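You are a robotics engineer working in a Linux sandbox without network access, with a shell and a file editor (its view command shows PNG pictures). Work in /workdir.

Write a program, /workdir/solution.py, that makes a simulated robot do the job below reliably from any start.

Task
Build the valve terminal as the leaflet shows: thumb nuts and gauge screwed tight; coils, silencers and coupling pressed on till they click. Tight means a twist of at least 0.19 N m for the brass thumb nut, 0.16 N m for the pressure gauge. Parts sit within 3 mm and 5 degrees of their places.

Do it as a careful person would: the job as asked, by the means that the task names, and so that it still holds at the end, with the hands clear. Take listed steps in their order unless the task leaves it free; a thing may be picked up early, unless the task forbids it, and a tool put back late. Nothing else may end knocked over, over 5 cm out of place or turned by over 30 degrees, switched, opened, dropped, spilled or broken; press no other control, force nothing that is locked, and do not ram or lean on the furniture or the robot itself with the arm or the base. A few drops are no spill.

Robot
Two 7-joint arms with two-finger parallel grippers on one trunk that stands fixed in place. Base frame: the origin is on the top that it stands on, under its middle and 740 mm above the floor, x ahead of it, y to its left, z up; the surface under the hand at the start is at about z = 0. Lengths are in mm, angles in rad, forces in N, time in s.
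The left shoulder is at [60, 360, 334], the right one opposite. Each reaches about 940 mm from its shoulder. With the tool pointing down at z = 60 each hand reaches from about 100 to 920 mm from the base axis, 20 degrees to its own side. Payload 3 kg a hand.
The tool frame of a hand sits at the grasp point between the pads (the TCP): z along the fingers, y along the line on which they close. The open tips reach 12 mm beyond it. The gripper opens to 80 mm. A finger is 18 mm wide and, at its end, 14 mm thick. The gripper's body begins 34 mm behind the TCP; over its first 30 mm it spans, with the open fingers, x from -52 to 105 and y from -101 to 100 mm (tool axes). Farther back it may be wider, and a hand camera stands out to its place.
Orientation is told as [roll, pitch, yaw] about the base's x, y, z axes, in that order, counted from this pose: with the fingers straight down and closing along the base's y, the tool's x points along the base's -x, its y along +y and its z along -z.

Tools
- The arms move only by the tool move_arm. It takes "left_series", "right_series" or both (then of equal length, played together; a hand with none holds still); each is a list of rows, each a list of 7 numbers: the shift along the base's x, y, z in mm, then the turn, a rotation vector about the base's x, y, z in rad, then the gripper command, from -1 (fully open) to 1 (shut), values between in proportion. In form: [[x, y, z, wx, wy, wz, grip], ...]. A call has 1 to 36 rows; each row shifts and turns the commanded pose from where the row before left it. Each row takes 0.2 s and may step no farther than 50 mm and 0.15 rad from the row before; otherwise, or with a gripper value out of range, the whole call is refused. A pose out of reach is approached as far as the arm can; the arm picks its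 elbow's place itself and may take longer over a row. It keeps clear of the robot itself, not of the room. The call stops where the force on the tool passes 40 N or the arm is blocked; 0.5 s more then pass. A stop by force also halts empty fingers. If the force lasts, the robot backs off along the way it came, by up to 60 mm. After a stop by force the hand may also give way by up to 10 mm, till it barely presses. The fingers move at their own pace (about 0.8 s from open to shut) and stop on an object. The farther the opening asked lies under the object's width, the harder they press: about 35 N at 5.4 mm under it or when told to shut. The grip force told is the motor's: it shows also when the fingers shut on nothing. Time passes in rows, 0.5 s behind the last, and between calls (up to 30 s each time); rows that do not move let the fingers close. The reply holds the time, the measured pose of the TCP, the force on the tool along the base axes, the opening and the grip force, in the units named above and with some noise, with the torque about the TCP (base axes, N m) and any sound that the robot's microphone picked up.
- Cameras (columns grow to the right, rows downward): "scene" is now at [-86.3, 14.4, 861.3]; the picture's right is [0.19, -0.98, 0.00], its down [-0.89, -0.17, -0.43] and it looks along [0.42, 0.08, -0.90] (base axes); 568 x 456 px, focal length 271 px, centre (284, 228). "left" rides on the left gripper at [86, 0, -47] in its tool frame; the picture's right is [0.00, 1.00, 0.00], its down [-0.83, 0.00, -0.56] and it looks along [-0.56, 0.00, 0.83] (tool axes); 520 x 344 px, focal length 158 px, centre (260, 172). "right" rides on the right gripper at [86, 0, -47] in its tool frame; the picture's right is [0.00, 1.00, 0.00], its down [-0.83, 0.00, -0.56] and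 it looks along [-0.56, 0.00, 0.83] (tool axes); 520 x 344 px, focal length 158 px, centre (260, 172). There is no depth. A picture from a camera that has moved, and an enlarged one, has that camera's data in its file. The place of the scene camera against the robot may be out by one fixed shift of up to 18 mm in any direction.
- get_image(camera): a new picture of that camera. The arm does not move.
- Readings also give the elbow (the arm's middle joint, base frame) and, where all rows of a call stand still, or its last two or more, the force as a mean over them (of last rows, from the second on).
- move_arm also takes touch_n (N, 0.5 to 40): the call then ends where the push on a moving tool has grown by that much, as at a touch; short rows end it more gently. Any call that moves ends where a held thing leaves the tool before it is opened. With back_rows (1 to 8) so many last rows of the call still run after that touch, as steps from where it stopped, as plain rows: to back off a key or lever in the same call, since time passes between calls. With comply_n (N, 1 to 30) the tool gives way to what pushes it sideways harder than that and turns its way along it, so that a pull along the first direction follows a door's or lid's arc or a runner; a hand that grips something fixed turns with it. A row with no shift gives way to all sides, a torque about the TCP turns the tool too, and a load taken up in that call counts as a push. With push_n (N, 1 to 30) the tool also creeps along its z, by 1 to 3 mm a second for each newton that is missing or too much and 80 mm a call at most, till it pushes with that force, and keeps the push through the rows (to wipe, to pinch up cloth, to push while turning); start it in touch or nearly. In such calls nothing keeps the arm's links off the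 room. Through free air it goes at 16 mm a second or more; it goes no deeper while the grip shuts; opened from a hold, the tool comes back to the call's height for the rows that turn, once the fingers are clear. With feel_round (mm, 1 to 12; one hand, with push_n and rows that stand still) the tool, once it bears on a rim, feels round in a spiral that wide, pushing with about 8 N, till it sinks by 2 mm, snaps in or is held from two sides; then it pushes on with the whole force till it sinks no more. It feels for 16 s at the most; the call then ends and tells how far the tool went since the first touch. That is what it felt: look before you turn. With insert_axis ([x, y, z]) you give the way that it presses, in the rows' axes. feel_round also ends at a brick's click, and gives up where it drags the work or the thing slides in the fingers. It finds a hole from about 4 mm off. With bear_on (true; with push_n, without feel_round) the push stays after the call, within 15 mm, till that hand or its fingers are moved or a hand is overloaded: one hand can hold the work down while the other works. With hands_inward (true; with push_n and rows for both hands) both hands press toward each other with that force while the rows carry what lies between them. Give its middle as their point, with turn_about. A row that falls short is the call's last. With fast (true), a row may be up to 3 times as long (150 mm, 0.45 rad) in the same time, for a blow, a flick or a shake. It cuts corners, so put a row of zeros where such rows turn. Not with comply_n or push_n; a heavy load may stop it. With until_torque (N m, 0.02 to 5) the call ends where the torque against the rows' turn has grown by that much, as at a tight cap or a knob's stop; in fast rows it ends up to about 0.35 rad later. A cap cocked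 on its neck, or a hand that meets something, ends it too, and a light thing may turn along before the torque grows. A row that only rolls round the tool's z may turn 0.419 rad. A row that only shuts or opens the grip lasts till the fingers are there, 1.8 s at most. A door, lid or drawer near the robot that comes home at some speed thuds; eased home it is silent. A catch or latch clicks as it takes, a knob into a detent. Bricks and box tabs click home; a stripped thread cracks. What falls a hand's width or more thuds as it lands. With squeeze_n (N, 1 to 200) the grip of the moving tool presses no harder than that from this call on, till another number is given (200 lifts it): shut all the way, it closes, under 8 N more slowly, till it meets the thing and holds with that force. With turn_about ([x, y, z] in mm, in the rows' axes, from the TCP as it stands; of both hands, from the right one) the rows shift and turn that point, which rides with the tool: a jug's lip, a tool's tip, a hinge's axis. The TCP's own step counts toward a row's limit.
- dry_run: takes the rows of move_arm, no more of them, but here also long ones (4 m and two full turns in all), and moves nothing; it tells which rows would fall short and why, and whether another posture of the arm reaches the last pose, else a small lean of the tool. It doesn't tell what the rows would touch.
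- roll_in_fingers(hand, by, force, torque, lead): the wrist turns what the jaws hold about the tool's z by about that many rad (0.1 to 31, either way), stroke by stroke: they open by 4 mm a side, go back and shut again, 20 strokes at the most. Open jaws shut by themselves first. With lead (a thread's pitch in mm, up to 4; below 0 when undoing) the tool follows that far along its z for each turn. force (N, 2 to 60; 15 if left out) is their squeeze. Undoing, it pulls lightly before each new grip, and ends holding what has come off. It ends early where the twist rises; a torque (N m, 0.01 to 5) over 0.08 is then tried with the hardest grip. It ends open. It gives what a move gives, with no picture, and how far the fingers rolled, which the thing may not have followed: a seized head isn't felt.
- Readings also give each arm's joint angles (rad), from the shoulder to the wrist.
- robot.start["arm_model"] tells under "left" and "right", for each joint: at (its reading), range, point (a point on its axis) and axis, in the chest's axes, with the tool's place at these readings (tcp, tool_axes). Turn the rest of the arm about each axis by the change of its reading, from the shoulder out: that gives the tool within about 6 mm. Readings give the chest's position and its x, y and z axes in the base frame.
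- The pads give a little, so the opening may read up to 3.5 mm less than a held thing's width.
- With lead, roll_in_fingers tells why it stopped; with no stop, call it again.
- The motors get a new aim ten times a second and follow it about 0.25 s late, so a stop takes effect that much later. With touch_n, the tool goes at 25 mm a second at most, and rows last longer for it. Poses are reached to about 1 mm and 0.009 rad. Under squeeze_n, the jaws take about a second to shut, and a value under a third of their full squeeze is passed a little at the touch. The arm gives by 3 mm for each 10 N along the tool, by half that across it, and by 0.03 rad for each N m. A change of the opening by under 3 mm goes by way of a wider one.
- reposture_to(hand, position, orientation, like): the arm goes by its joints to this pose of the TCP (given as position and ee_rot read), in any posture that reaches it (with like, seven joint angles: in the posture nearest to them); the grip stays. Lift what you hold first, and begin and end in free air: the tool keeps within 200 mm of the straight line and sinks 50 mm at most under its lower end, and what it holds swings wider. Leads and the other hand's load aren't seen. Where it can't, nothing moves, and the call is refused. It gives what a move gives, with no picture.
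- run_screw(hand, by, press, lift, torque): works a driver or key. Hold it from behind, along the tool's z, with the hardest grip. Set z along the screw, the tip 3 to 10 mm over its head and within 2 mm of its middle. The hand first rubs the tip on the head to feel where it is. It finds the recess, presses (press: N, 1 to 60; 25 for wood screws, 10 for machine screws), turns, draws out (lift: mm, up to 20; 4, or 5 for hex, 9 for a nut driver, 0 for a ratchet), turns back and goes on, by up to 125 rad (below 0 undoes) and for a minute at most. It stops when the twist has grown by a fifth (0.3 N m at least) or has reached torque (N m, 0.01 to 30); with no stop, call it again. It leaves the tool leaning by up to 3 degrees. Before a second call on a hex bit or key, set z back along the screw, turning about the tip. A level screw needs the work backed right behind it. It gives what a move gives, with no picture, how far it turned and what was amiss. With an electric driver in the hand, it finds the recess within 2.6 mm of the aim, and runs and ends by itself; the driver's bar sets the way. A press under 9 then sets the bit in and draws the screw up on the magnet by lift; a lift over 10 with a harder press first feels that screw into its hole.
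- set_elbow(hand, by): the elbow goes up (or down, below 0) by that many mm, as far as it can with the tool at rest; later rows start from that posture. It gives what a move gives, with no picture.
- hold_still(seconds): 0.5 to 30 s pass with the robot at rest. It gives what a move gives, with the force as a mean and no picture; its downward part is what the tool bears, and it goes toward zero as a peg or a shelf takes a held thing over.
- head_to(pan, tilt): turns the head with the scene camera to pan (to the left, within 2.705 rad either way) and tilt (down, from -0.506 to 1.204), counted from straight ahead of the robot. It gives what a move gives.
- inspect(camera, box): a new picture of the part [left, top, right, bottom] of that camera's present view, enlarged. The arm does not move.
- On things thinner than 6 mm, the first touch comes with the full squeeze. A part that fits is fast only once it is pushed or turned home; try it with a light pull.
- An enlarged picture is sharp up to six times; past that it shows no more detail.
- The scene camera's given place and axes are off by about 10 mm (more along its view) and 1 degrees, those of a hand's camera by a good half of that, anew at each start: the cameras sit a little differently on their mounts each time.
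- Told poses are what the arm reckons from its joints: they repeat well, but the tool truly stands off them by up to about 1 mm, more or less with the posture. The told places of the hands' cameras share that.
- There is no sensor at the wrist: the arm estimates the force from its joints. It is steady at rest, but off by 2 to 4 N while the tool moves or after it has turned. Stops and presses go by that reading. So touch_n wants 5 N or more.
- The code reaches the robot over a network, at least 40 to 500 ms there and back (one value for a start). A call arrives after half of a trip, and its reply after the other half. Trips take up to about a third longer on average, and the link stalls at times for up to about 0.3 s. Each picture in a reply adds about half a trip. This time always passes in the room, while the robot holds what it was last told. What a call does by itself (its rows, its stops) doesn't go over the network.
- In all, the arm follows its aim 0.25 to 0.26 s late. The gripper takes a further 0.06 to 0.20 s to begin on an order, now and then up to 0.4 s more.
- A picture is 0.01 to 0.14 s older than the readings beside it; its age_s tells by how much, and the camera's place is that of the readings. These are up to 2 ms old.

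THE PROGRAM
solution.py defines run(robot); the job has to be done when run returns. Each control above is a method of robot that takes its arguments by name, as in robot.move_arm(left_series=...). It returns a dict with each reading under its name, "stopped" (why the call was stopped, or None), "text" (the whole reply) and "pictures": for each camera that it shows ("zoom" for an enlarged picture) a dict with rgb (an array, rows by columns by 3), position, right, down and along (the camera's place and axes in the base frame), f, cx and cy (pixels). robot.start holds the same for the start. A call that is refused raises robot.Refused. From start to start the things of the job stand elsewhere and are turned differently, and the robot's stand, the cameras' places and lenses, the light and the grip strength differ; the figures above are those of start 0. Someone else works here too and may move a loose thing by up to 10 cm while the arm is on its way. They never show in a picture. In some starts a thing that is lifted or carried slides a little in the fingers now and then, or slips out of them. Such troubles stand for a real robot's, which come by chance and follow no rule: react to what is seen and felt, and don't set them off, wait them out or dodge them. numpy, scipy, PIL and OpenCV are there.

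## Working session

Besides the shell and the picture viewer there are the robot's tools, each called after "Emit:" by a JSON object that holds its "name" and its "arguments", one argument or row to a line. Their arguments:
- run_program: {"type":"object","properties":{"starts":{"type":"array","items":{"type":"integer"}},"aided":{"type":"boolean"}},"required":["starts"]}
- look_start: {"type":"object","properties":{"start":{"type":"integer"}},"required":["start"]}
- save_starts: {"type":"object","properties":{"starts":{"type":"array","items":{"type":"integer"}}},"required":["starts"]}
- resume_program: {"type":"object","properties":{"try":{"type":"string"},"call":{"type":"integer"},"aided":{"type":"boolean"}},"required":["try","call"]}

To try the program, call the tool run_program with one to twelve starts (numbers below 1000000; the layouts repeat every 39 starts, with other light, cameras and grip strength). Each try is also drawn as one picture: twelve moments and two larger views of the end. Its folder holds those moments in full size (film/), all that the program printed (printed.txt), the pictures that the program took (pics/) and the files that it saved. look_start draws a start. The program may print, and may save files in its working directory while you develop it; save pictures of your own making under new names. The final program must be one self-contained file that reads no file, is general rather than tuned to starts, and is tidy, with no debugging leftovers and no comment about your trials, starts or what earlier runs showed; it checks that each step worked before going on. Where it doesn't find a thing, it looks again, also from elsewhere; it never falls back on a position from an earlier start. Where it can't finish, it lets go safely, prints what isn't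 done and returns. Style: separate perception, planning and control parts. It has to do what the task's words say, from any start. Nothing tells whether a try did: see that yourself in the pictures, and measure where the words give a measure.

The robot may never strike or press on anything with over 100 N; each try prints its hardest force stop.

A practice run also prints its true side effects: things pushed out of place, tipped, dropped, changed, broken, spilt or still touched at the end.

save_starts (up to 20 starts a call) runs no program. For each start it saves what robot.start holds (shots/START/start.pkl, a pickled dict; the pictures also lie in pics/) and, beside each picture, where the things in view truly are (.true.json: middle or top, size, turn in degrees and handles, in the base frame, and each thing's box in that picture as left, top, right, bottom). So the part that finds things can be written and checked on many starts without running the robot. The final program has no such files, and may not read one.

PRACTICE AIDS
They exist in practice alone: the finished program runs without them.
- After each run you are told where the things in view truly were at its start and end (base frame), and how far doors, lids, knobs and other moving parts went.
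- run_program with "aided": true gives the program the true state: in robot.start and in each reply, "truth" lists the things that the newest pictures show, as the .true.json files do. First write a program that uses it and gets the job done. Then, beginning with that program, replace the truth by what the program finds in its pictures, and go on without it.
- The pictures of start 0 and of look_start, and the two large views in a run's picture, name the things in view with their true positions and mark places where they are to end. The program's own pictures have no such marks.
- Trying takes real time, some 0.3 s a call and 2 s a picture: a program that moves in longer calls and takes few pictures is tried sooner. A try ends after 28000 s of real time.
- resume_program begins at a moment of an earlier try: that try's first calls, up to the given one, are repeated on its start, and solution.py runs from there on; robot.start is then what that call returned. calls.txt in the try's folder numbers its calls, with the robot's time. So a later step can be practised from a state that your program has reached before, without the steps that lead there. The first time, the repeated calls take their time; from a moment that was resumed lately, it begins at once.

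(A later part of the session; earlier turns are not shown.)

View /workdir/dev/m.png

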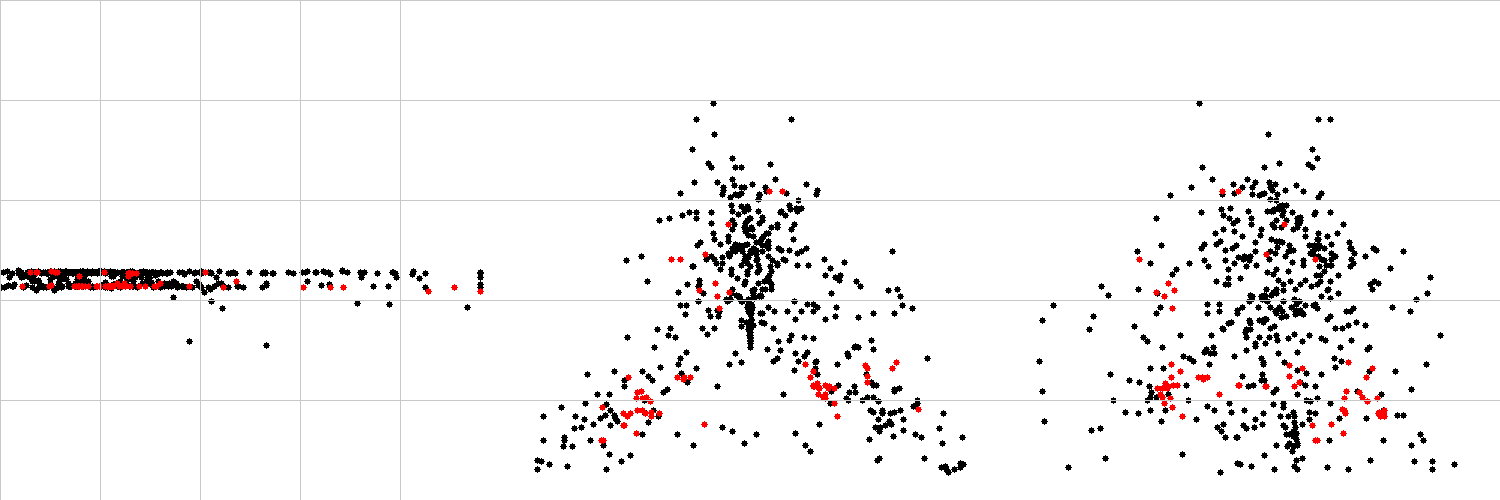

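```bash
cd /workdir; wc -l src/*; cat src/a_geometry.py src/b_things.py
```

```text
   177 src/a_geometry.py
   154 src/b_things.py
   532 src/c_perception.py
   632 src/d_planning.py
   211 src/e_control.py
   405 src/f_job.py
  2111 total
"""Builds the valve terminal as its leaflet shows.

The file goes from geometry and the models of the things, through perception, planning and control, to the job.
Lengths are in mm and angles in rad. A pose is a 4 x 4 matrix, in the robot's base frame unless told otherwise.
"""
import contextlib
import itertools
from collections import namedtuple

import cv2
import numpy as np
from numpy.linalg import inv, norm
from scipy.optimize import least_squares
from scipy.spatial import KDTree
from scipy.spatial.transform import Rotation

# ======================================================================================================================
# Geometry
# ======================================================================================================================

PI = np.pi
CORNERS = np.array(list(itertools.product((-1.0, 1.0), repeat=3)))
PALE, DARK, YELLOW, GREEN, RED, BLUE, ANY = range(7)

# A box, or a cylinder along z, given by its middle and half sizes.
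Solid = namedtuple("Solid", "round middle half colour")


def box(xs, ys, zs, colour=PALE):
    spans = np.array([xs, ys, zs], float)
    return Solid(False, spans.mean(1), np.ptp(spans, axis=1) / 2, colour)


def cylinder(radius, zs, colour=PALE, at=(0, 0)):
    return Solid(True, np.array([*at, np.mean(zs)]), np.array([radius, radius, np.ptp(zs) / 2]), colour)


def bevelled(radius, zs, colour, bevel, at=(0, 0)):
    """The two solids of a cylinder whose upper rim is bevelled."""
    return [cylinder(radius, (zs[0], zs[1] - bevel), colour, at), cylinder(radius - bevel, zs, colour, at)]


def disc(radius, z, colour, at=(0, 0)):
    return cylinder(radius, (z - 0.03, z + 0.03), colour, at)


def pose(position=(0, 0, 0), turn=(0, 0, 0)):
    matrix = np.eye(4)
    matrix[:3, :3] = cv2.Rodrigues(np.array(turn, float))[0]
    matrix[:3, 3] = position
    return matrix


def spin(angle):
    return pose(turn=(0, 0, angle))


def moved(frame, shift=(0, 0, 0), turn=(0, 0, 0), about=None):
    """The frame turned about a point (by default its own origin) and shifted, both in the outer axes."""
    about = frame[:3, 3] if about is None else np.asarray(about, float)
    return pose(about + shift, turn) @ pose(-about) @ frame


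def raised(frame, height):
    return moved(frame, (0, 0, height))


def carried(frame, points):
    return np.asarray(points, float) @ frame[:3, :3].T + frame[:3, 3]


def difference(start, end):
    """The shift and the rotation vector that lead from one pose to another."""
    return end[:3, 3] - start[:3, 3], Rotation.from_matrix(end[:3, :3] @ start[:3, :3].T).as_rotvec()


def between(start, end, step=45.0, swing=0.14):
    """Evenly spaced poses from start (left out) to end."""
    shift, turn = difference(start, end)
    count = int(np.ceil(max(norm(shift) / step, norm(turn) / swing, 1e-6)))
    return [moved(start, shift * k / count, turn * k / count) for k in range(1, count + 1)]


def wrapped(angle):
    return (angle + PI) % (2 * PI) - PI


def bearing(vector):
    return np.arctan2(vector[1], vector[0])


def level(angle):
    return np.array([np.cos(angle), np.sin(angle), 0.0])


def unit(vectors):
    return vectors / np.maximum(norm(vectors, axis=-1, keepdims=True), 1e-9)


def angle_between(a, b):
    return np.arccos(np.clip(np.dot(a, b), -1, 1))


def ramp(values, low, high):
    return np.clip((values - low) / (high - low), 0, 1)


def cast(solids, eye, targets):
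    """Casts rays from the eye through the targets: how far each gets (1 = its target) and which solid it meets."""
    rays = np.ascontiguousarray((targets - eye).T) + 1e-9
    inverse, flat = 1 / rays, rays[0] ** 2 + rays[1] ** 2
    reach, met = np.full(len(targets), np.inf), np.full(len(targets), -1)
    for index, solid in enumerate(solids):
        offset = solid.middle - eye
        middles = offset[:, None] * inverse
        halves = solid.half[:, None] * np.abs(inverse)
        if solid.round:
            middles[:2] = (offset[0] * rays[0] + offset[1] * rays[1]) / flat
            room = middles[0] ** 2 - (offset[:2] @ offset[:2] - solid.half[0] ** 2) / flat
            halves[:2] = np.sign(room) * np.sqrt(np.abs(room))
        enter = (middles - halves).max(0)
        hit = (enter < (middles + halves).min(0)) & (enter < reach) & (enter > 0)
        reach[hit], met[hit] = enter[hit], index
    return reach, met


def gaps(solids, points):
    """The distance of each point from the nearest of the solids; below zero inside of one."""
    points = np.ascontiguousarray(points.T)
    least = np.full(points.shape[1], np.inf)
    for solid in solids:
        offset = np.abs(points - solid.middle[:, None])
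        if solid.round:
            offset = np.stack([np.hypot(offset[0], offset[1]), offset[2]])
        offset -= solid.half[-len(offset):, None]
        least = np.minimum(least, norm(np.maximum(offset, 0), axis=0) + np.minimum(offset.max(0), 0))
    return least


def surface(solid, spacing):
    """Points spread over the surface of a solid."""
    axes = [np.linspace(-1, 1, 2 * int(np.ceil(half / spacing)) + 1) for half in solid.half]
    points = np.stack(np.meshgrid(*axes), -1).reshape(-1, 3)
    points = points[np.abs(points).max(1) == 1]
    if solid.round:
        points[:, :2] = unit(points[:, :2]) * np.abs(points[:, :2]).max(1, keepdims=True)
    return solid.middle + points * solid.half


def outline(solid, eye):
    """Points along the edges and the contour of a solid as the eye sees it, and the way that the lines run there."""
    points, ways = [], []

    def line(start, axis):
        count = int(min(solid.half[axis], 24))
        way = np.tile(np.eye(3)[axis], (count, 1))
        points.append(start + way * solid.half[axis] * np.linspace(-1, 1, count + 2)[1:-1, None])
        ways.append(way)

    sides = [(-half, half) if half > 0.1 else (0,) for half in solid.half]
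    if solid.round:
        radius, toward = solid.half[0], eye - solid.middle
        angles = np.linspace(0, 2 * PI, int(max(14, PI * radius)), endpoint=False)
        ring = np.stack([np.cos(angles), np.sin(angles), 0 * angles], 1)
        for z in sides[2]:
            points.append(radius * ring + (0, 0, z))
            ways.append(np.cross((0, 0, 1), ring))
        if norm(toward[:2]) > radius:
            for sign in (-1, 1):
                line(radius * level(bearing(toward) + sign * np.arccos(radius / norm(toward[:2]))), 2)
    else:
        for axis in range(3):
            for start in itertools.product(*[(0,) if k == axis else sides[k] for k in range(3)]):
                line(np.array(start), axis)
    return solid.middle + np.vstack(points), np.vstack(ways)


# ======================================================================================================================
# The things of the job
# ======================================================================================================================

class Kind:
    """A sort of thing. Its origin is the middle of its underside, and its length lies along x.

    period: the least turn about z after which it looks the same; 0 if it is round.
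    rests:  the ways in which it can lie on a level surface, as rotation vectors; the first is the usual one.
    """

    def __init__(self, name, solids, period, rests=((0, 0, 0),), spacing=5.0):
        self.name, self.solids, self.period = name, solids, period
        self.colours = np.array([solid.colour for solid in solids] + [ANY])
        self.points = np.vstack([surface(solid, spacing) for solid in solids if solid.half.min() > 0.1])
        low, high = self.points.min(0), self.points.max(0)
        self.middle, self.size = (low + high) / 2, high - low
        self.corners = self.middle + CORNERS * self.size / 2
        turns = [pose(turn=turn) for turn in rests]
        self.rests = [raised(turn, -carried(turn, self.points)[:, 2].min()) for turn in turns]


class Part(Kind):
    """A sort of part, and how it is handled.

    widths:   its width between the pads, for each of its axes along which they may close.
    zone:     the stretch of its height on which the pads hold.
    holds:    places of the grasp point (off its middle, over its underside) in a grasp from above, the best first.
    entry:    how far above its seat it meets the pins, studs or port that it goes on.
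    clicks:   whether it is pressed on till it clicks.
    thread:   how far it is screwed down; 0 if it has no thread.
    """

    def __init__(self, name, solids, period, rests, widths, zone, holds, entry, clicks=False, thread=0):
        super().__init__(name, solids, period, ((0, 0, 0), *rests))
        self.widths, self.zone, self.holds = widths, zone, holds
        self.entry, self.clicks, self.thread = entry, clicks, thread


class Thing:
    """A thing of some kind at some pose; match tells how well it agreed with a picture, from 0 to 1."""

    def __init__(self, kind, frame, match=1.0):
        self.kind, self.pose, self.match = kind, frame, match
        self.middle = carried(frame, kind.middle)

    def points(self):
        return carried(self.pose, self.kind.points)

    def tilt(self):
        return angle_between(self.pose[:3, 2], (0, 0, 1))


def distance(points, things):
    """The least distance between some points and some things."""
    return min((gaps(thing.kind.solids, carried(inv(thing.pose), np.atleast_2d(points))).min() for thing in things),
               default=np.inf)


LYING, ON_LEFT, ON_RIGHT, UPSIDE_DOWN = (0, PI / 2, 0), (PI / 2, 0, 0), (-PI / 2, 0, 0), (0, PI, 0)

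PLATE = Part("seal plate",
             [box((-28, 28), (-12, 12), (0, 4), GREEN)]
             + [disc(radius, 4, ANY, (x, 0)) for x, radius in ((-17, 4), (-8, 2.5), (0, 2.5), (8, 2.5), (17, 4))],
             PI, (), widths={0: 56, 1: 24}, zone=(0, 4), holds=((0, 9.5), (0, 13.2)), entry=12)
VALVE = Part("solenoid valve",
             [box((-28, 28), (-12, 12), (0, 28)), box((-28.03, -27.97), (-9, 9), (5, 23), DARK)]
             + [box((-23, 23), (y - 0.03, y + 0.03), (6.7, 22.5), BLUE) for y in (-12, 12)]
             + [box((-14, 14), (y - 0.06, y + 0.06), (9.6, 19.5), ANY) for y in (-12, 12)]
             + bevelled(4.3, (28, 51), YELLOW, 1.3, (14, 0)),
             2 * PI, (ON_LEFT, ON_RIGHT), widths={0: 56, 1: 24}, zone=(0, 28), holds=((0, 22), (0, 30)), entry=8)
BLOCK = Part("blanking block",
             [box((-28, 28), (-12, 12), (0, 28), RED)] + [disc(4, 0, ANY, (x, 0)) for x in (-17, 17)],
             PI, (ON_LEFT, UPSIDE_DOWN), widths={0: 56, 1: 24}, zone=(0, 28), holds=((0, 22), (0, 30)), entry=8)
BAR = Part("clamp bar",
           [box((-120, 120), (-8, 8), (0, 8), BLUE)] + [disc(4, 8, ANY, (x, 0)) for x in (-108, 108)],
           PI, (), widths={1: 16}, zone=(0, 8), holds=[(x, 13.5) for x in (28, 60, -28, 95, -60, -95)], entry=20)
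NUT = Part("thumb nut",
           [cylinder(7, (0, 5), YELLOW), *bevelled(12.35, (5, 15), YELLOW, 0.6), disc(3.2, 15, ANY), disc(3.2, 0, ANY)],
           0, (UPSIDE_DOWN, LYING), widths={1: 24.5}, zone=(5, 15), holds=((0, 15.5),), entry=12, thread=6)
COIL = Part("valve coil",
            bevelled(12.3, (0, 22), DARK, 0.8) + bevelled(8, (22, 26.3), YELLOW, 0.7),
            0, (LYING, UPSIDE_DOWN), widths={1: 24.6}, zone=(0, 22), holds=((0, 18), (0, 23)), entry=23, clicks=True)
GAUGE = Part("pressure gauge",
             [cylinder(4.7, (0, 18), YELLOW), *bevelled(18, (18, 33), DARK, 1), disc(16, 33, PALE)],
             0, ((0, 0.93, 0), LYING, UPSIDE_DOWN), widths={1: 36}, zone=(18, 33), holds=((0, 36),), entry=6, thread=2)
COUPLING = Part("hose coupling",
                [cylinder(4.7, (0, 12)), cylinder(8.5, (12, 28), DARK), cylinder(7, (28, 31.5), BLUE),
                 cylinder(8.5, (31.5, 34), BLUE), disc(4, 34, ANY)],
                0, (LYING, UPSIDE_DOWN), widths={1: 17}, zone=(12, 34), holds=((0, 28), (0, 33)), entry=12, clicks=True)
SILENCER = Part("silencer",
                [cylinder(4.7, (0, 12), DARK), cylinder(9, (12, 17), DARK), *bevelled(8, (17, 45), PALE, 1)],
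                0, (LYING,), widths={1: 16}, zone=(21, 45), holds=((0, 41),), entry=12, clicks=True)
PARTS = (PLATE, VALVE, BLOCK, BAR, NUT, COIL, GAUGE, COUPLING, SILENCER)

WORK_AREA = box((-400, 380), (-560, 555), (0, 60))  # in the manifold's frame
STATIONS, STUDS, PORTS, MANIFOLD_TOP, RAIL_TOP = (66, 22, -22, -66), (108, -108), (90, 30, -30, -90), 28, 10
MANIFOLD = Kind("manifold",
                [box((-92, 36), (-124, 124), (0, 28))]
                + [box((x - 9, x + 9), (-140, 140), (0, 5)) for x in (-78, 20)]
                + [cylinder(3, (28, 40), at=(x, y)) for x in (-17, 17) for y in STATIONS]
                + [cylinder(3, (28, 80), at=(-16, y)) for y in STUDS]
                + [disc(3, 28, DARK, (x, y)) for x in (-8, 0, 8) for y in STATIONS]
                + [disc(6, 28, ANY, (-68, y)) for y in PORTS], 2 * PI, spacing=7)

# Things that are not part of the terminal: they are told from the parts and kept clear of.
HOLDER = Kind("holder", [box((-100, 100), (-18, 18), (0, 15), DARK)], PI, spacing=7)
CAP = Kind("cylinder cap", [cylinder(20, (0, 14), BLUE), disc(5, 14, ANY)], 0)
RAIL = Kind("rail under a plate", [box((-14, 14), (-38, 38), (0, RAIL_TOP))], PI)
SURROUNDINGS = Kind("wall and boards of the neighbouring benches",
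                    [box((420, 421), (-900, 900), (0, 600)), box((170, 420), (545, 1100), (0, 275)),
                     box((170, 420), (-1200, -650), (0, 275))], 2 * PI, spacing=20)
UNSEEN = Kind("whatever may stand on the benches", [box((250, 900), (-1200, 1200), (0, 280))], 2 * PI, spacing=20)
CLUTTER = Kind("unknown thing", [cylinder(9, (0, 25), ANY)], 0)
LEAFLET = Kind("leaflet",
               [box((0, 297), (-212, 212), (-25, 0), ANY), box((50, 59.5), (-154.5, -51.5), (-0.03, 0.03), BLUE)]
               + [box(xs, ys, (-0.03, 0.03), RED) for xs, ys in (((59.5, 78.5), (-121.5, -108.5)),
                                                                 ((66, 73), (79, 89)), ((51, 60), (83, 95)))]
               + [disc(6.7, 0, YELLOW, (54.5, y)) for y in (-45, -161)]
               + [disc(4.6, 0, YELLOW, at) for at in ((60, 55), (81.5, 141), (70.5, -68), (70.5, -91), (70.5, -138.5))],
               2 * PI, ((0, -1.082, 0),), spacing=14)

# The leaflet's steps in their order: each part and its seat in the manifold's frame.
Step = namedtuple("Step", "part seat")
STEPS = ([Step(PLATE, pose((0, y, 28))) for y in STATIONS]
         + [Step(part, pose((0, y, 32))) for part, y in zip((VALVE, VALVE, BLOCK, VALVE), STATIONS)]
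         + [Step(BAR, pose((-16, 0, 60), (0, 0, PI / 2)))]
         + [Step(NUT, pose((-16, y, 68))) for y in STUDS]
         + [Step(COIL, pose((14, STATIONS[k], 60))) for k in (0, 1, 3)]
         + [Step(GAUGE, pose((-68, PORTS[2], 22))), Step(COUPLING, pose((-68, PORTS[1], 16)))]
         + [Step(SILENCER, pose((-68, PORTS[k], 16))) for k in (0, 3)])
TIGHT = {NUT: 0.19, GAUGE: 0.16}
THREAD_PITCH = 1.0

# The gripper in its tool frame.
TIP = 12.0
HAND_BODY = [box((-23, 23), (-101, 101), (-100, -34)), box((-52, 0), (-16, 16), (-100, -45)),
             box((0, 105), (-17, 17), (-90, -62)), box((68, 98), (-17, 17), (-70, -43)),
             cylinder(48, (-260, -100))]


def fingers(opening):
    inner = opening / 2
    return [box((-width, width), (side * inner, side * (inner + thickness)), zs)
            for side in (-1, 1) for width, thickness, zs in ((9, 14, (-8, TIP)), (10, 20, (-20, -8)),
                                                             (11, 27, (-36, -20)))]



def finger_corners(opening):
    return np.vstack([solid.middle + CORNERS * solid.half for solid in fingers(opening)])


OPEN_FINGERS = finger_corners(80)
```

```bash
cd /workdir; cat src/d_planning.py
```

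```text
# ======================================================================================================================
# Planning
# ======================================================================================================================

SIDES = {"right": -1, "left": 1}
SHOULDERS = {side: np.array([60.0, 360 * sign, 334]) for side, sign in SIDES.items()}
JOINT_LOW = np.array([-2.862, -1.728, -2.862, 0.47, -2.862, -0.576, -3.648])
JOINT_HIGH = np.array([2.862, 1.728, 2.862, 3.0, 2.862, 3.124, 2.077])
# Out at the side and back, where an arm is least in the way of the other one and of the scene camera.
PARKED = np.array([-2.6, -0.3, 0.3, 2.4, 0.1, 1.04, -0.06])
UPPER_ARM, FOREARM, WRIST = np.array([82.5, 0, 316]), np.array([-82.5, 0, 384]), np.array([-88.0, 0, 207])
# The robot's columns and its mast: place, height, true radius, and the distance that the robot keeps from each.
PILLARS = (((60, -360), 420, 74, 101), ((60, 360), 420, 74, 101), ((0, 0), 420, 36, 42))
CLEAR_HEIGHT = 102.0  # above everything on the manifold and round it
TURNINGS = ((0, 1), (0.4, 1), (0, 0.6))  # the shares of a way during which the tool may turn
RANDOM = np.random.default_rng(0)
PUT_ON, RUN_DOWN, TIGHTEN = "put on", "run down", "tighten"


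def agenda():
    """The work in its order. One nut alone would lever the bar up, so it is tightened only when both are down."""
    first_nut, second_nut = (step for step in STEPS if step.part is NUT)
    for step in STEPS:
        yield PUT_ON, step
        if step is first_nut:
            yield RUN_DOWN, step
        elif step.part.thread:
            yield from ((TIGHTEN, each) for each in ((step, first_nut, step) if step is second_nut else (step,)))


def tool_pose(position, heading, lean=0.0):
    """The tool pointing down, its camera looking toward the heading; with a lean its body goes that way."""
    return pose(position, (0, 0, heading)) @ pose(turn=(0, lean + PI, 0))


def heading_of(tool):
    return bearing(tool[:3, 1]) - PI / 2


def about(axis, angles):
    """Rotation matrices about y (axis 1) or z (axis 2)."""
    first, second = (axis + 1) % 3, (axis + 2) % 3
    matrix = np.zeros((*np.shape(angles), 3, 3))
    matrix[..., axis, axis] = 1
    matrix[..., first, first] = matrix[..., second, second] = np.cos(angles)
    matrix[..., second, first] = np.sin(angles)
    matrix[..., first, second] = -matrix[..., second, first]
    return matrix


def rod(start, end, radius):
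    """A cylinder between two points, as solids and their pose."""
    way = unit(end - start)
    turn = unit(np.cross((0, 0, 1), way) + 1e-7) * angle_between(way, (0, 0, 1))
    return [cylinder(radius, (0, norm(end - start)))], pose(start, turn)


MAST_SCREENS = [rod(np.zeros(3), np.array([-200.0, 0, 700]), 30),
                ([box((-70, 68), (-32, 32), (0, 200)), cylinder(60, (0, 20))], pose())]


def elbow_height(joints):
    """How far the elbow is over the shoulder."""
    return np.cos(joints[..., 1]) * UPPER_ARM[2] - np.sin(joints[..., 1]) * np.cos(joints[..., 2]) * UPPER_ARM[0]


def awkwardness(joints):
    """It grows as joints near their stops, as the arm twists, as the elbow drops, and as the arm stretches."""
    return (2 * np.maximum(0.5 - np.minimum(joints - JOINT_LOW, JOINT_HIGH - joints), 0).sum(-1)
            + np.abs(joints) @ (0.05, 0, 0.2, 0, 0.5, 0, 0.1) + np.maximum(150 - elbow_height(joints), 0) / 60
            + 3 * np.maximum(1.2 - joints[..., 3], 0))


# Poses of the tool along a way, and the joint angles at each.
Trace = namedtuple("Trace", "tools postures")


class Kinematics:
    """The links of one arm. The left one is the right one's mirror image."""

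    def __init__(self, side):
        self.side, self.shoulder = side, SHOULDERS[side]
        self.mirror = np.diag([1.0, -SIDES[side], 1])

    def chain(self, joints):
        """The tool's pose, and a point on each joint's axis and that axis."""
        turns = list(itertools.accumulate((about(2 - k % 2, angle) for k, angle in enumerate(joints)), np.matmul))
        elbow = self.shoulder + self.mirror @ turns[2] @ UPPER_ARM
        wrist = elbow + self.mirror @ turns[3] @ FOREARM
        tool = pose(wrist + self.mirror @ turns[5] @ WRIST)
        tool[:3, :3] = self.mirror @ turns[6] @ self.mirror
        axes = np.array([turn[:, 2 - k % 2] for k, turn in enumerate(turns)]) @ self.mirror * self.mirror[1, 1]
        return tool, np.array([self.shoulder] * 3 + [elbow, wrist, wrist, tool[:3, 3]]), axes

    def screens(self, joints):
        """The links as they stand in a camera's way."""
        tool, points, axes = self.chain(joints)
        shoulder, elbow, wrist = points[2:5]
        foot = shoulder * (1, 1, 0)
        return [rod(foot, shoulder, 76), ([box((-160, 25), (-92, 92), (0, 12))], pose(foot)),
                rod(shoulder - 135 * axes[1], shoulder + 135 * axes[1], 66), rod(shoulder, elbow, 90),
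                rod(elbow - 115 * axes[3], elbow + 115 * axes[3], 66), rod(elbow, wrist, 95),
                rod(wrist, carried(tool, (0, 0, -207)), 70)]

    def postures(self, tool):
        """Joint angles that give a pose, and how awkward each posture is; the easiest first."""
        last = np.arange(JOINT_LOW[6], JOINT_HIGH[6], 0.04)
        hand = self.mirror @ tool[:3, :3] @ self.mirror @ about(2, -last)
        wrist = self.mirror @ (tool[:3, 3] - self.shoulder) - hand @ WRIST
        upper, fore = norm(UPPER_ARM), norm(FOREARM)
        bends = np.arctan2(UPPER_ARM[0], UPPER_ARM[2]) - np.arctan2(FOREARM[0], FOREARM[2])
        found = []
        with np.errstate(invalid="ignore"):
            q4 = np.arccos((np.sum(wrist ** 2, 1) - upper ** 2 - fore ** 2) / (2 * upper * fore)) + bends
            in_forearm, in_hand = FOREARM + about(1, -q4) @ UPPER_ARM, np.einsum("nij,ni->nj", hand, wrist)
            spread = np.arccos(in_forearm[:, 2] / np.hypot(in_hand[:, 0], in_hand[:, 2]))
            for wrist_sign in (1, -1):
                q6 = wrapped(wrist_sign * spread - np.arctan2(in_hand[:, 0], in_hand[:, 2]))
                q5 = wrapped(bearing(in_forearm.T) - bearing(np.einsum("nij,nj->in", about(1, q6), in_hand)))
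                arm = hand @ about(1, -q6) @ about(2, -q5) @ about(1, -q4)
                for sign in (1, -1):
                    found.append(np.c_[bearing(sign * arm[:, :, 2].T), sign * np.arccos(arm[:, 2, 2]),
                                       np.arctan2(sign * arm[:, 2, 1], -sign * arm[:, 2, 0]), q4, q5, q6, last]
                                 [wrist[:, 2] > -200])
            joints = np.vstack(found)
            joints = joints[(np.minimum(joints - JOINT_LOW, JOINT_HIGH - joints).min(1) > 0.08)
                            & (elbow_height(joints) > -40)]
        costs = awkwardness(joints)
        return joints[np.argsort(costs)], np.sort(costs)

    def strain(self, tool):
        """How awkward the easiest posture is at a pose, and how near that lies to either arm's column."""
        crowding = max(340 - norm(tool[:2, 3] - self.shoulder[:2] * (1, -1)), 0) / 20
        cramping = 2 * ramp(self.polar(tool)[0], 350, 320)
        return min(self.postures(raised(tool, 20) if cramping else tool)[1], default=np.inf) + crowding + cramping

    def solve(self, joints, goal):
        """The posture that gives a pose with the least motion of the joints. None if the arm falls short."""
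        low, high = JOINT_LOW + 0.02, JOINT_HIGH - 0.02
        before = np.inf
        for _ in range(30):
            tool, points, axes = self.chain(joints)
            shift, turn = difference(tool, goal)
            miss = np.r_[shift / 300, turn]
            if norm(miss) < 0.005:
                return joints
            if norm(miss) > 0.97 * before:
                break
            before = norm(miss)
            slopes, free = np.vstack([np.cross(axes, tool[:3, 3] - points).T / 300, axes.T]), np.ones(7, bool)
            for _ in range(2):
                step = (slopes * free).T @ np.linalg.solve(slopes * free @ slopes.T + 1e-3 * np.eye(6), miss)
                free &= ((joints > low) | (step > 0)) & ((joints < high) | (step < 0))
            joints = np.clip(joints + step / max(1, np.abs(step).max() / 0.15), low, high)
        return None

    def trace(self, joints, tools, load, then=()):
        """The poses as the arm can follow them, and go straight on through those that come then. None if it can't.

        Near its column the elbow and the wrist come to their stops. The tool is leaned as far as it takes to spare
        them, without hanging lower for it, except at the poses that come then.
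        """
        stages, lean, traced = [(tool, 0.6) for tool in tools], 0.0, Trace([], [])
        for start, end in zip([tools[-1], *then], then):
            stages += [(tool, 0.6) for tool in between(start, end)[:-1]] + [(end, 0)]
        for tool, give in stages:
            axis, spare = self.chain(joints)[2][5], 0.09 if give else 0.04
            for lean in np.arange(max(lean - 0.12, 0), give, 0.06) if give else (0,):
                goal = lifted(moved(tool, turn=lean * axis), load, lowest(tool, load)) if lean else tool
                found = self.solve(joints, goal)
                if found is not None and min(JOINT_HIGH[3] - found[3], found[5] - JOINT_LOW[5]) > spare:
                    break
            else:
                return None
            joints = found
            traced.tools.append(goal)
            traced.postures.append(joints)
        return traced

    def arrivals(self, joints, goal, then, load):
        """Unlike postures at the goal from which the arm gets on through the poses that come then, the best first."""
        first, tried = (then or [goal])[0], []
        postures, costs = self.postures(first)
        for posture in postures[np.argsort(costs + 0.1 * norm(postures - joints, axis=1))]:
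            if all(norm(posture - other) > 0.7 for other in tried):
                tried.append(posture)
                upward = self.trace(posture, between(first, goal, 30), load)
                if upward and self.trace(upward.postures[-1], upward.tools[-1:], load, then):
                    yield upward.postures[-1]

    def polar(self, tool):
        """Radius and bearing of the tool about the arm's column."""
        offset = tool[:2, 3] - self.shoulder[:2]
        return norm(offset), bearing(offset)

    def place(self, radius, azimuth, z):
        return self.shoulder * (1, 1, 0) + radius * level(azimuth) + (0, 0, z)


class Room:
    """What the hand has to keep clear of: the table, the robot's pillars and the given things."""

    HAND_POINTS = np.vstack([surface(solid, 25) for solid in HAND_BODY])

    def __init__(self, things):
        self.points = np.vstack([thing.points() for thing in things] + [np.zeros((0, 3))])

    def near(self, point, radius, above=-1.0):
        room = Room([])
        room.points = self.points[(norm(self.points[:, :2] - point[:2], axis=1) < radius) & (self.points[:, 2] > above)]
        return room

    def gap(self, solids, frame):
        """The distance of solids from the things, counted up to 30 mm."""
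        points = carried(inv(frame), self.points)
        low = np.min([solid.middle - solid.half for solid in solids], 0) - 30
        high = np.max([solid.middle + solid.half for solid in solids], 0) + 30
        return gaps(solids, points[((points > low) & (points < high)).all(1)]).min(initial=30.0)

    def clearance(self, tool, opening, load=None):
        """The distance of the hand, and of the load that it holds, from the things.

        It is below zero also where they are in the table or too near the robot.
        """
        body = carried(tool, self.HAND_POINTS)
        rest = carried(tool, finger_corners(opening))
        if min(body[:, 2].min() - 1, rest[:, 2].min()) < 0.7:
            return -1.0
        clearance = self.gap(HAND_BODY + fingers(opening), tool)
        if load:
            rest = np.vstack([rest, carried(tool, load.points()[::7])])
            clearance = min(clearance, self.gap(load.kind.solids, tool @ load.pose))
        for place, height, radius, berth in PILLARS:
            for points, least in ((body, berth), (rest, radius)):
                spare = norm(points[points[:, 2] < height, :2] - place, axis=1).min(initial=np.inf) - least
                clearance = min(clearance, spare + 6 if spare > 0 else -1.0)
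        return clearance

    def is_free(self, tools, opening, load, margin=8.0):
        return all(self.near(tool[:3, 3], 330, 60).clearance(tool, opening, load) > margin for tool in tools)


def extent(load):
    """Points all over the open hand and its load, in the tool's frame."""
    return np.vstack([Room.HAND_POINTS, OPEN_FINGERS] + ([load.points()] if load else []))


def lowest(tool, load):
    return carried(tool, extent(load))[:, 2].min()


def lifted(tool, load=None, height=CLEAR_HEIGHT):
    """The pose straight above at which the hand and its load hang no lower than a height."""
    return raised(tool, max(height - lowest(tool, load), 0))


def through(start, tools, step=45.0):
    """Closely spaced poses on the straight ways from the start through some poses."""
    return [each for a, b in zip([start, *tools], tools) for each in between(a, b, step)]


def route(arm, start, goal, turn, bulge=0.0, rise=0.0, turning=(0, 1)):
    """Poses that swing round the arm's column from start to goal while the tool turns about the vertical.

    The way bulges outward and rises by so much in its middle; the tool turns during the given share of it.
    """
    (first, begin), (last, end) = arm.polar(start), arm.polar(goal)
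    leaning = difference(start, moved(goal, turn=(0, 0, -turn)))[1]
    length = np.hypot((end - begin) * max(first, last), last - first) + abs(goal[2, 3] - start[2, 3])
    count = int(max((length + 3 * abs(bulge) + 3 * rise) / 45,
                    (abs(turn) + norm(leaning)) / 0.14 / (turning[1] - turning[0]))) + 1
    tools = []
    for share in np.arange(1, count + 1) / count:
        hump, turned = min(3 * share, 1, 3 - 3 * share), ramp(share, *turning)
        tool = spin(turn * turned) @ pose(turn=leaning * turned) @ start
        tool[:3, 3] = arm.place(first + (last - first) * share + bulge * hump, begin + (end - begin) * share,
                                start[2, 3] + (goal[2, 3] - start[2, 3]) * share + rise * hump)
        tools.append(tool)
    return tools


def routes(arm, joints, start, goal, then, room, opening, load):
    """Free ways to the goal that the arm can follow from its posture, each with the way on through what comes then."""
    shortest, tolerable = wrapped(heading_of(goal) - heading_of(start)), arm.strain(goal) + 2
    for turn in (shortest, shortest - np.copysign(2 * PI, shortest)):
        ways = (route(arm, start, goal, turn, bulge, rise, turning)
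                for rise in (0, 130) for bulge in (0, -70, 70, -150, 150) for turning in TURNINGS)
        for tools in itertools.islice((way for way in ways if room.is_free(way[:-1], opening, load)), 4):
< truncated lines 289-378 >
...s(thing.pose[2, axis]) < 0.5]
    else:
        bearings = np.arange(12) * PI / 12 if abs(thing.pose[2, 2]) > 0.99 else [bearing(thing.pose[:3, 2]) + PI / 2]
        ways = [(way, part.widths[1]) for way in bearings]
    core = carried(thing.pose, (0, 0, np.mean(part.zone)))
    floor = max(thing.points()[:, 2].min(), 0)
    top = carried(thing.pose, [(0, 0, z) for z in part.zone])[:, 2].max() + (8 if part.period and not upright else 0)
    rolls = (0,) if upright or part.period else (0, 0.2, -0.2)
    for (way, width), side, lean, roll in itertools.product(ways, (-1, 1), leans, rolls):
        tool = moved(tool_pose(core, way + side * PI / 2, lean), turn=roll * thing.pose[:3, 2])
        cost = 30 * abs(lean) / np.ptp(part.zone) + 20 * abs(roll)
        if upright and lean == 0:
            tools = [moved(tool, carried(thing.pose, (0, 0, hold)) - core) @ pose((along, 0, 0))
                     for along, hold in part.holds]
        else:
            tool = moved(tool, -(3 if lean < 0.8 else 6) * tool[:3, 2])
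            tip = carried(tool, finger_corners(width + 10))[:, 2].min()
            lift = max(floor + 1.2 - tip, 2.5 - carried(tool, Room.HAND_POINTS)[:, 2].min(), 0)
            tools = [raised(tool, lift)] if tip + lift < top - 2.5 else []
            cost += max(tip + lift + 7 - top, 0)
        for rank, tool in enumerate(tools):
            if gaps(HAND_BODY, carried(inv(tool), thing.points())).min() > 3:
                yield Grasp(tool, width, as_held(thing, tool), cost + 1.2 * rank)


def visit(room, tool, width, plays):
    """How the hand best stands at a pose, with one of the given plays between each pad and the thing."""
    best = Visit(np.inf, tool, width)
    for play in plays:
        clearance = room.clearance(tool, width + 2 * play)
        cost = max(10 - clearance, 0) ** 2 / 8 + (plays[0] - play) / 3
        if clearance > 1.0 and cost < best.cost:
            best = Visit(cost, tool, width + 2 * play)
        if clearance > 10:
            break
    return best


def seatings(room, seat, grasp):
    """The ways in which the hand can stand with its load on the seat, or on the beginning of its thread."""
    part, slant = grasp.load.kind, skew(grasp.load)
    if slant > (1.1 if part.clicks or part.thread else 0.3):
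        return []
    room = room.near(seat[:3, 3], 300, above=MANIFOLD_TOP + 1 if slant < 0.3 else -1.0)
    return [visit(room, raised(seat, part.thread) @ spin(angle) @ inv(grasp.load.pose), grasp.width, (7, 4, 2.5))
            for angle in np.arange(0, 2 * PI - 0.01, part.period or PI / 8)]


def restings(grasp, rest):
    """Poses of the tool, over the origin, in which it sets its load down in a way of resting, or all but does."""
    load, hand = grasp.load, np.vstack([Room.HAND_POINTS, finger_corners(grasp.width)])
    for twist in (0, PI)[:1 if load.kind.period > PI else 2]:
        exact = rest @ spin(twist) @ inv(load.pose)
        lean = np.arctan2(exact[2, 0], -exact[2, 2])
        if abs(exact[2, 1]) > 0.1:
            continue
        for short in (0, 0.07, 0.14, 0.21):
            tool = exact @ pose(turn=(0, np.sign(lean) * short, 0))
            tool = raised(tool, 0.3 - carried(tool, load.points())[:, 2].min())
            lift = max(1 - carried(tool, hand)[:, 2].min(), 3 - carried(tool, Room.HAND_POINTS)[:, 2].min(), 0)
            if lift < 3:
                yield moved(tool, (*-carried(tool, load.middle)[:2], lift))
                break


def lookouts(arm, point, heading, room):
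    """Poses from which the hand's camera looks at a point on the table, the handiest first."""
    options = []
    for way, (back, height) in itertools.product(np.arange(12) * PI / 6, ((20, 150), (110, 170), (200, 220))):
        tool = tool_pose((*(point - back * level(way))[:2], height), way)
        cost = arm.strain(tool) + 0.5 * abs(wrapped(way - heading)) + back / 70
        eye = carried(tool, (86, 0, -47))
        sight = eye + np.linspace(0, 0.8, 12)[:, None] * (point - eye)
        if cost < np.inf and all(norm(sight[:, :2] - pillar[0], axis=1).min() > pillar[2] + 15 for pillar in PILLARS):
            options.append((cost, tool))
    for cost, tool in sorted(options, key=lambda option: option[0]):
        if room.is_free([tool], 80, None, margin=20):
            yield cost, tool


def blind_spot(unseen, manifold):
    """The middle of the largest patch among the unseen spots on which a part could stand. None if there is none."""
    for place, _, radius, _ in PILLARS:
        unseen = unseen[norm(unseen[:, :2] - place, axis=1) > radius + 15]
    if not len(unseen):
        return None
    company = KDTree(unseen).query_ball_point(unseen, 100, return_length=True)
    best = np.argmax(company * np.exp(-norm((unseen - manifold[:3, 3]) / (250, 450, 1), axis=1) ** 2))
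    return unseen[best] if company[best] > 2 else None


def calibration_poses(arm, manifold):
    """Poses that differ in place, height and heading, and in which the hand's camera sees the manifold."""
    radius, azimuth = arm.polar(manifold)
    middle = arm.place(np.clip(radius, 350, 640), azimuth, 0)
    return [tool_pose(middle + carried(spin(azimuth), offset), azimuth + turn)
            for offset, turn in (((0, 70, 210), -0.3), ((20, 50, 130), -0.9), ((-10, 0, 125), 0),
                                 ((20, -50, 130), 0.9), ((0, -70, 210), 0.3))]


# A way to get a thing: with which arm, how the hand stands for it, and either its grasp or by how much it is dragged.
Plan = namedtuple("Plan", "cost side thing pick grasp drag", defaults=[None] * 5)
# A way to turn a part on its seat: with which arm, from which pose of the tool, with which opening, by which angle.
Stroke = namedtuple("Stroke", "cost side tool opening angle")


class Planner:
    """Chooses how things are taken and left. It shuns the poses at which something has gone wrong before."""

    LEANS = (0.3, -0.3, 0.6, -0.52, 0.78, 0.88, 0.98, 1.05)
    DETOUR = 9.0  # the cost of setting a thing down and taking it anew

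    def __init__(self, bench):
        self.bench, self.setbacks, self.detours, self.reach = bench, [], [], {}
        self.arms = {side: Kinematics(side) for side in bench.frames}

    def room(self, without=None):
        return Room([thing for thing in self.bench.things() if thing is not without])

    def misgiving(self, side, tool):
        offsets = [difference(other, tool) for each, other in self.setbacks if each == side]
        turns = np.array([norm(turn) for shift, turn in offsets if norm(shift) < 20])
        return len(turns) + 2 * np.sum(turns < 0.45) ** 2 + 2 * np.sum(turns < 0.04)

    def is_urgent(self, thing):
        """Whether a part lies on the manifold, or where the growing terminal would later keep the hand from it."""
        if thing.middle[2] > MANIFOLD_TOP + 1:
            return True
        last = max(k for k, step in enumerate(STEPS) if step.part is thing.kind)
        terminal = [Thing(step.part, self.bench.frame @ step.seat) for step in STEPS[:last]]
        failures = sum(norm(tool[:2, 3] - thing.middle[:2]) < 30 for _, tool in self.setbacks)
        if last <= len(self.bench.seated) or failures > 4 or distance(thing.points()[::9], terminal) > 120:
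            return False
        room = Room(self.bench.fixed + terminal).near(thing.middle, 320)
        return all(visit(room, each.tool, each.width, (5,)).cost > 5 for each in grasps(thing, (0,)))

    def attainable(self, side, tool):
        """Whether an arm can come down to a pose from above, which near its column is not a matter of course."""
        arm, key = self.arms[side], (side, *np.round(tool[:3, 3] / 8), *np.round(tool[:3, 2], 1), round(tool[0, 1]))
        if key not in self.reach:
            self.reach[key] = arm.polar(tool)[0] > 350 or any(map(len, arm.arrivals(PARKED, lifted(tool), [tool], None)))
        return self.reach[key]

    def effort(self, side, each):
        """The cost of a visit for one arm."""
        return each.cost + (each.cost < np.inf and self.arms[side].strain(each.tool) + self.misgiving(side, each.tool))

    def easiest(self, side, visits):
        """The visit that suits an arm best, with the arm's effort as its cost."""
        best = Visit(np.inf, None, None)
        for each in sorted(visits, key=lambda each: each.cost):
            if each.cost >= best.cost:
                break
            cost = self.effort(side, each)
            if cost < best.cost and self.attainable(side, each.tool):
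                best = each._replace(cost=cost)
        return best

    def seating(self, side, step, grasp):
        return self.easiest(side, seatings(self.room(), self.bench.seat(step, side), grasp))

    def stroke(self, step, busy):
        """The best way to turn the part of a step about its thread. None if there is none."""
        part, strokes, notch = step.part, [], PI / 16
        room = Room([Thing(thing.kind, raised(thing.pose, 4 * (thing in self.bench.loose)))
                     for thing in self.bench.things() if thing is not self.bench.on_seat(step)])
        for (side, arm), play in itertools.product(self.arms.items(), (4, 2.5)):
            place, opening = carried(self.bench.seat(step, side), (0, 0, part.holds[0][1])), part.widths[1] + 2 * play
            near, tools = room.near(place, 300, MANIFOLD_TOP + 1), [tool_pose(place, k * notch) for k in range(32)]
            barred = np.array([k * notch for k, tool in enumerate(tools) if near.clearance(tool, opening) < 1.5])
            for middle in tools:
                for joints, strain in itertools.islice(zip(*arm.postures(middle)), 1):
                    free = np.abs(wrapped(barred - heading_of(middle))).min(initial=PI) - notch
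                    half = min(free, joints[6] - JOINT_LOW[6] - 0.4, JOINT_HIGH[6] - joints[6] - 0.4, 2.2)
                    if half > 0.15:
                        start = moved(middle, turn=(0, 0, half))
                        cost = strain + part.thread / half - play / 3 + (side != busy) + self.misgiving(side, start)
                        strokes.append(Stroke(cost, side, start, opening, 2 * half))
        return min(strokes, key=lambda stroke: stroke.cost, default=None)

    def clearings(self, side):
        """Free places that suit this arm and the one nearest to the manifold, after a detour both; the best first."""
        spots = self.bench.spots[self.bench.seen]
        others = np.vstack([self.room().points[::3], self.bench.spots[~self.bench.seen]])
        costs = np.maximum(110 - KDTree(others[:, :2]).query(spots[:, :2])[0], 0) / 12
        for each in self.arms if self.detours else (side, next(iter(self.arms))):
            costs += np.maximum(np.abs(norm(spots[:, :2] - SHOULDERS[each][:2], axis=1) - 480) - 100, 0) / 50
        costs += np.maximum(170 - spots[:, 0], 0) / 10
        chosen = []
        for spot in spots[np.argsort(costs)[:150]]:
            if all(norm(spot - other) > 60 for other in chosen):
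                chosen.append(spot)
        return chosen[:4]

    def resting(self, side, grasp):
        """How the hand best sets its load down in a free place, as nearly upright as it can."""
        room, visits = self.room(), []
        for spot in self.clearings(side):
            near = room.near(spot, 300)
            for rest in grasp.load.kind.rests:
                for tool, angle in itertools.product(restings(grasp, rest), np.arange(8) * PI / 4):
                    each = visit(near, pose(spot, (0, 0, angle)) @ tool, grasp.width, (8,))
                    visits.append(each._replace(cost=each.cost + 6 * angle_between(rest[:3, 2], (0, 0, 1))))
        return self.easiest(side, visits)

    def picks(self, things, leans, busy):
        """The ways to take up one of the things, the cheapest first. Changing from the busy arm costs something."""
        plans = []
        for thing in things:
            room = self.room(without=thing).near(thing.middle, 320)
            for grasp in grasps(thing, leans):
                pick = visit(room, grasp.tool, grasp.width, (9, 5, 2.5))
                cost = 3 * (1 - thing.match) + grasp.cost
                plans += [Plan(cost + self.effort(side, pick) + 1.5 * (side != busy), side, thing, pick, grasp)
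                          for side in self.arms]
        return sorted(plans, key=lambda plan: plan.cost)

    def plan(self, step, things, busy):
        """The best way to take up one of the things: to seat it, else to set it down better. None if there is none."""
        best, endings, detour = Plan(np.inf), {}, self.DETOUR * (1 + self.detours.count(step.part))
        for leans in ((0,), self.LEANS):
            for plan in self.picks(things, leans, busy):
                if plan.cost >= best.cost:
                    break
                if not self.attainable(plan.side, plan.pick.tool):
                    continue
                key = (plan.side, plan.thing.kind, *np.round(plan.grasp.load.pose.ravel(), 1))
                if key not in endings:
                    cost = self.seating(plan.side, step, plan.grasp).cost if plan.thing.kind is step.part else np.inf
                    endings[key] = cost if cost < np.inf else detour + self.resting(plan.side, plan.grasp).cost
                cost = plan.cost + endings[key] + 3 * skew(plan.grasp.load)
                if cost < best.cost:
                    best = plan._replace(cost=cost)
            if best.cost < self.DETOUR:
                break
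        return best if best.thing else None

    def drag(self, things):
        """The best way to drag a flat thing under the fingertips to where it can be taken. None if there is none."""
        plans = []
        for thing, side in itertools.product([thing for thing in things if thing.kind in (BAR, PLATE)], (-1, 1)):
            room, part = self.room(without=thing).near(thing.middle, 400), thing.kind
            tool = tool_pose(thing.middle + (0, 0, part.size[2] / 2 + TIP), bearing(thing.pose[:3, 0]) + side * PI / 2)
            pick, margin = Visit(0, tool, min(part.size[0] - 30, 40)), min(room.gap(part.solids, thing.pose), 5) - 0.5
            for way in map(level, np.arange(12) * PI / 6):
                for length in range(0, 130, 8):
                    there = Thing(part, moved(thing.pose, length * way))
                    if room.gap(part.solids, there.pose) < margin or room.clearance(moved(tool, length * way),
                                                                                    pick.opening) < 1.5:
                        break
                    cost = length / 30 + min(visit(room, each.tool, each.width, (9, 5)).cost + each.cost
                                             for each in grasps(there, (0,)))
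                    plans += [Plan(cost + self.effort(side, pick), side, thing, pick, drag=length * way)
                              for side in self.arms if cost < np.inf]
        return min([plan for plan in plans if plan.cost < np.inf], key=lambda plan: plan.cost, default=None)
```

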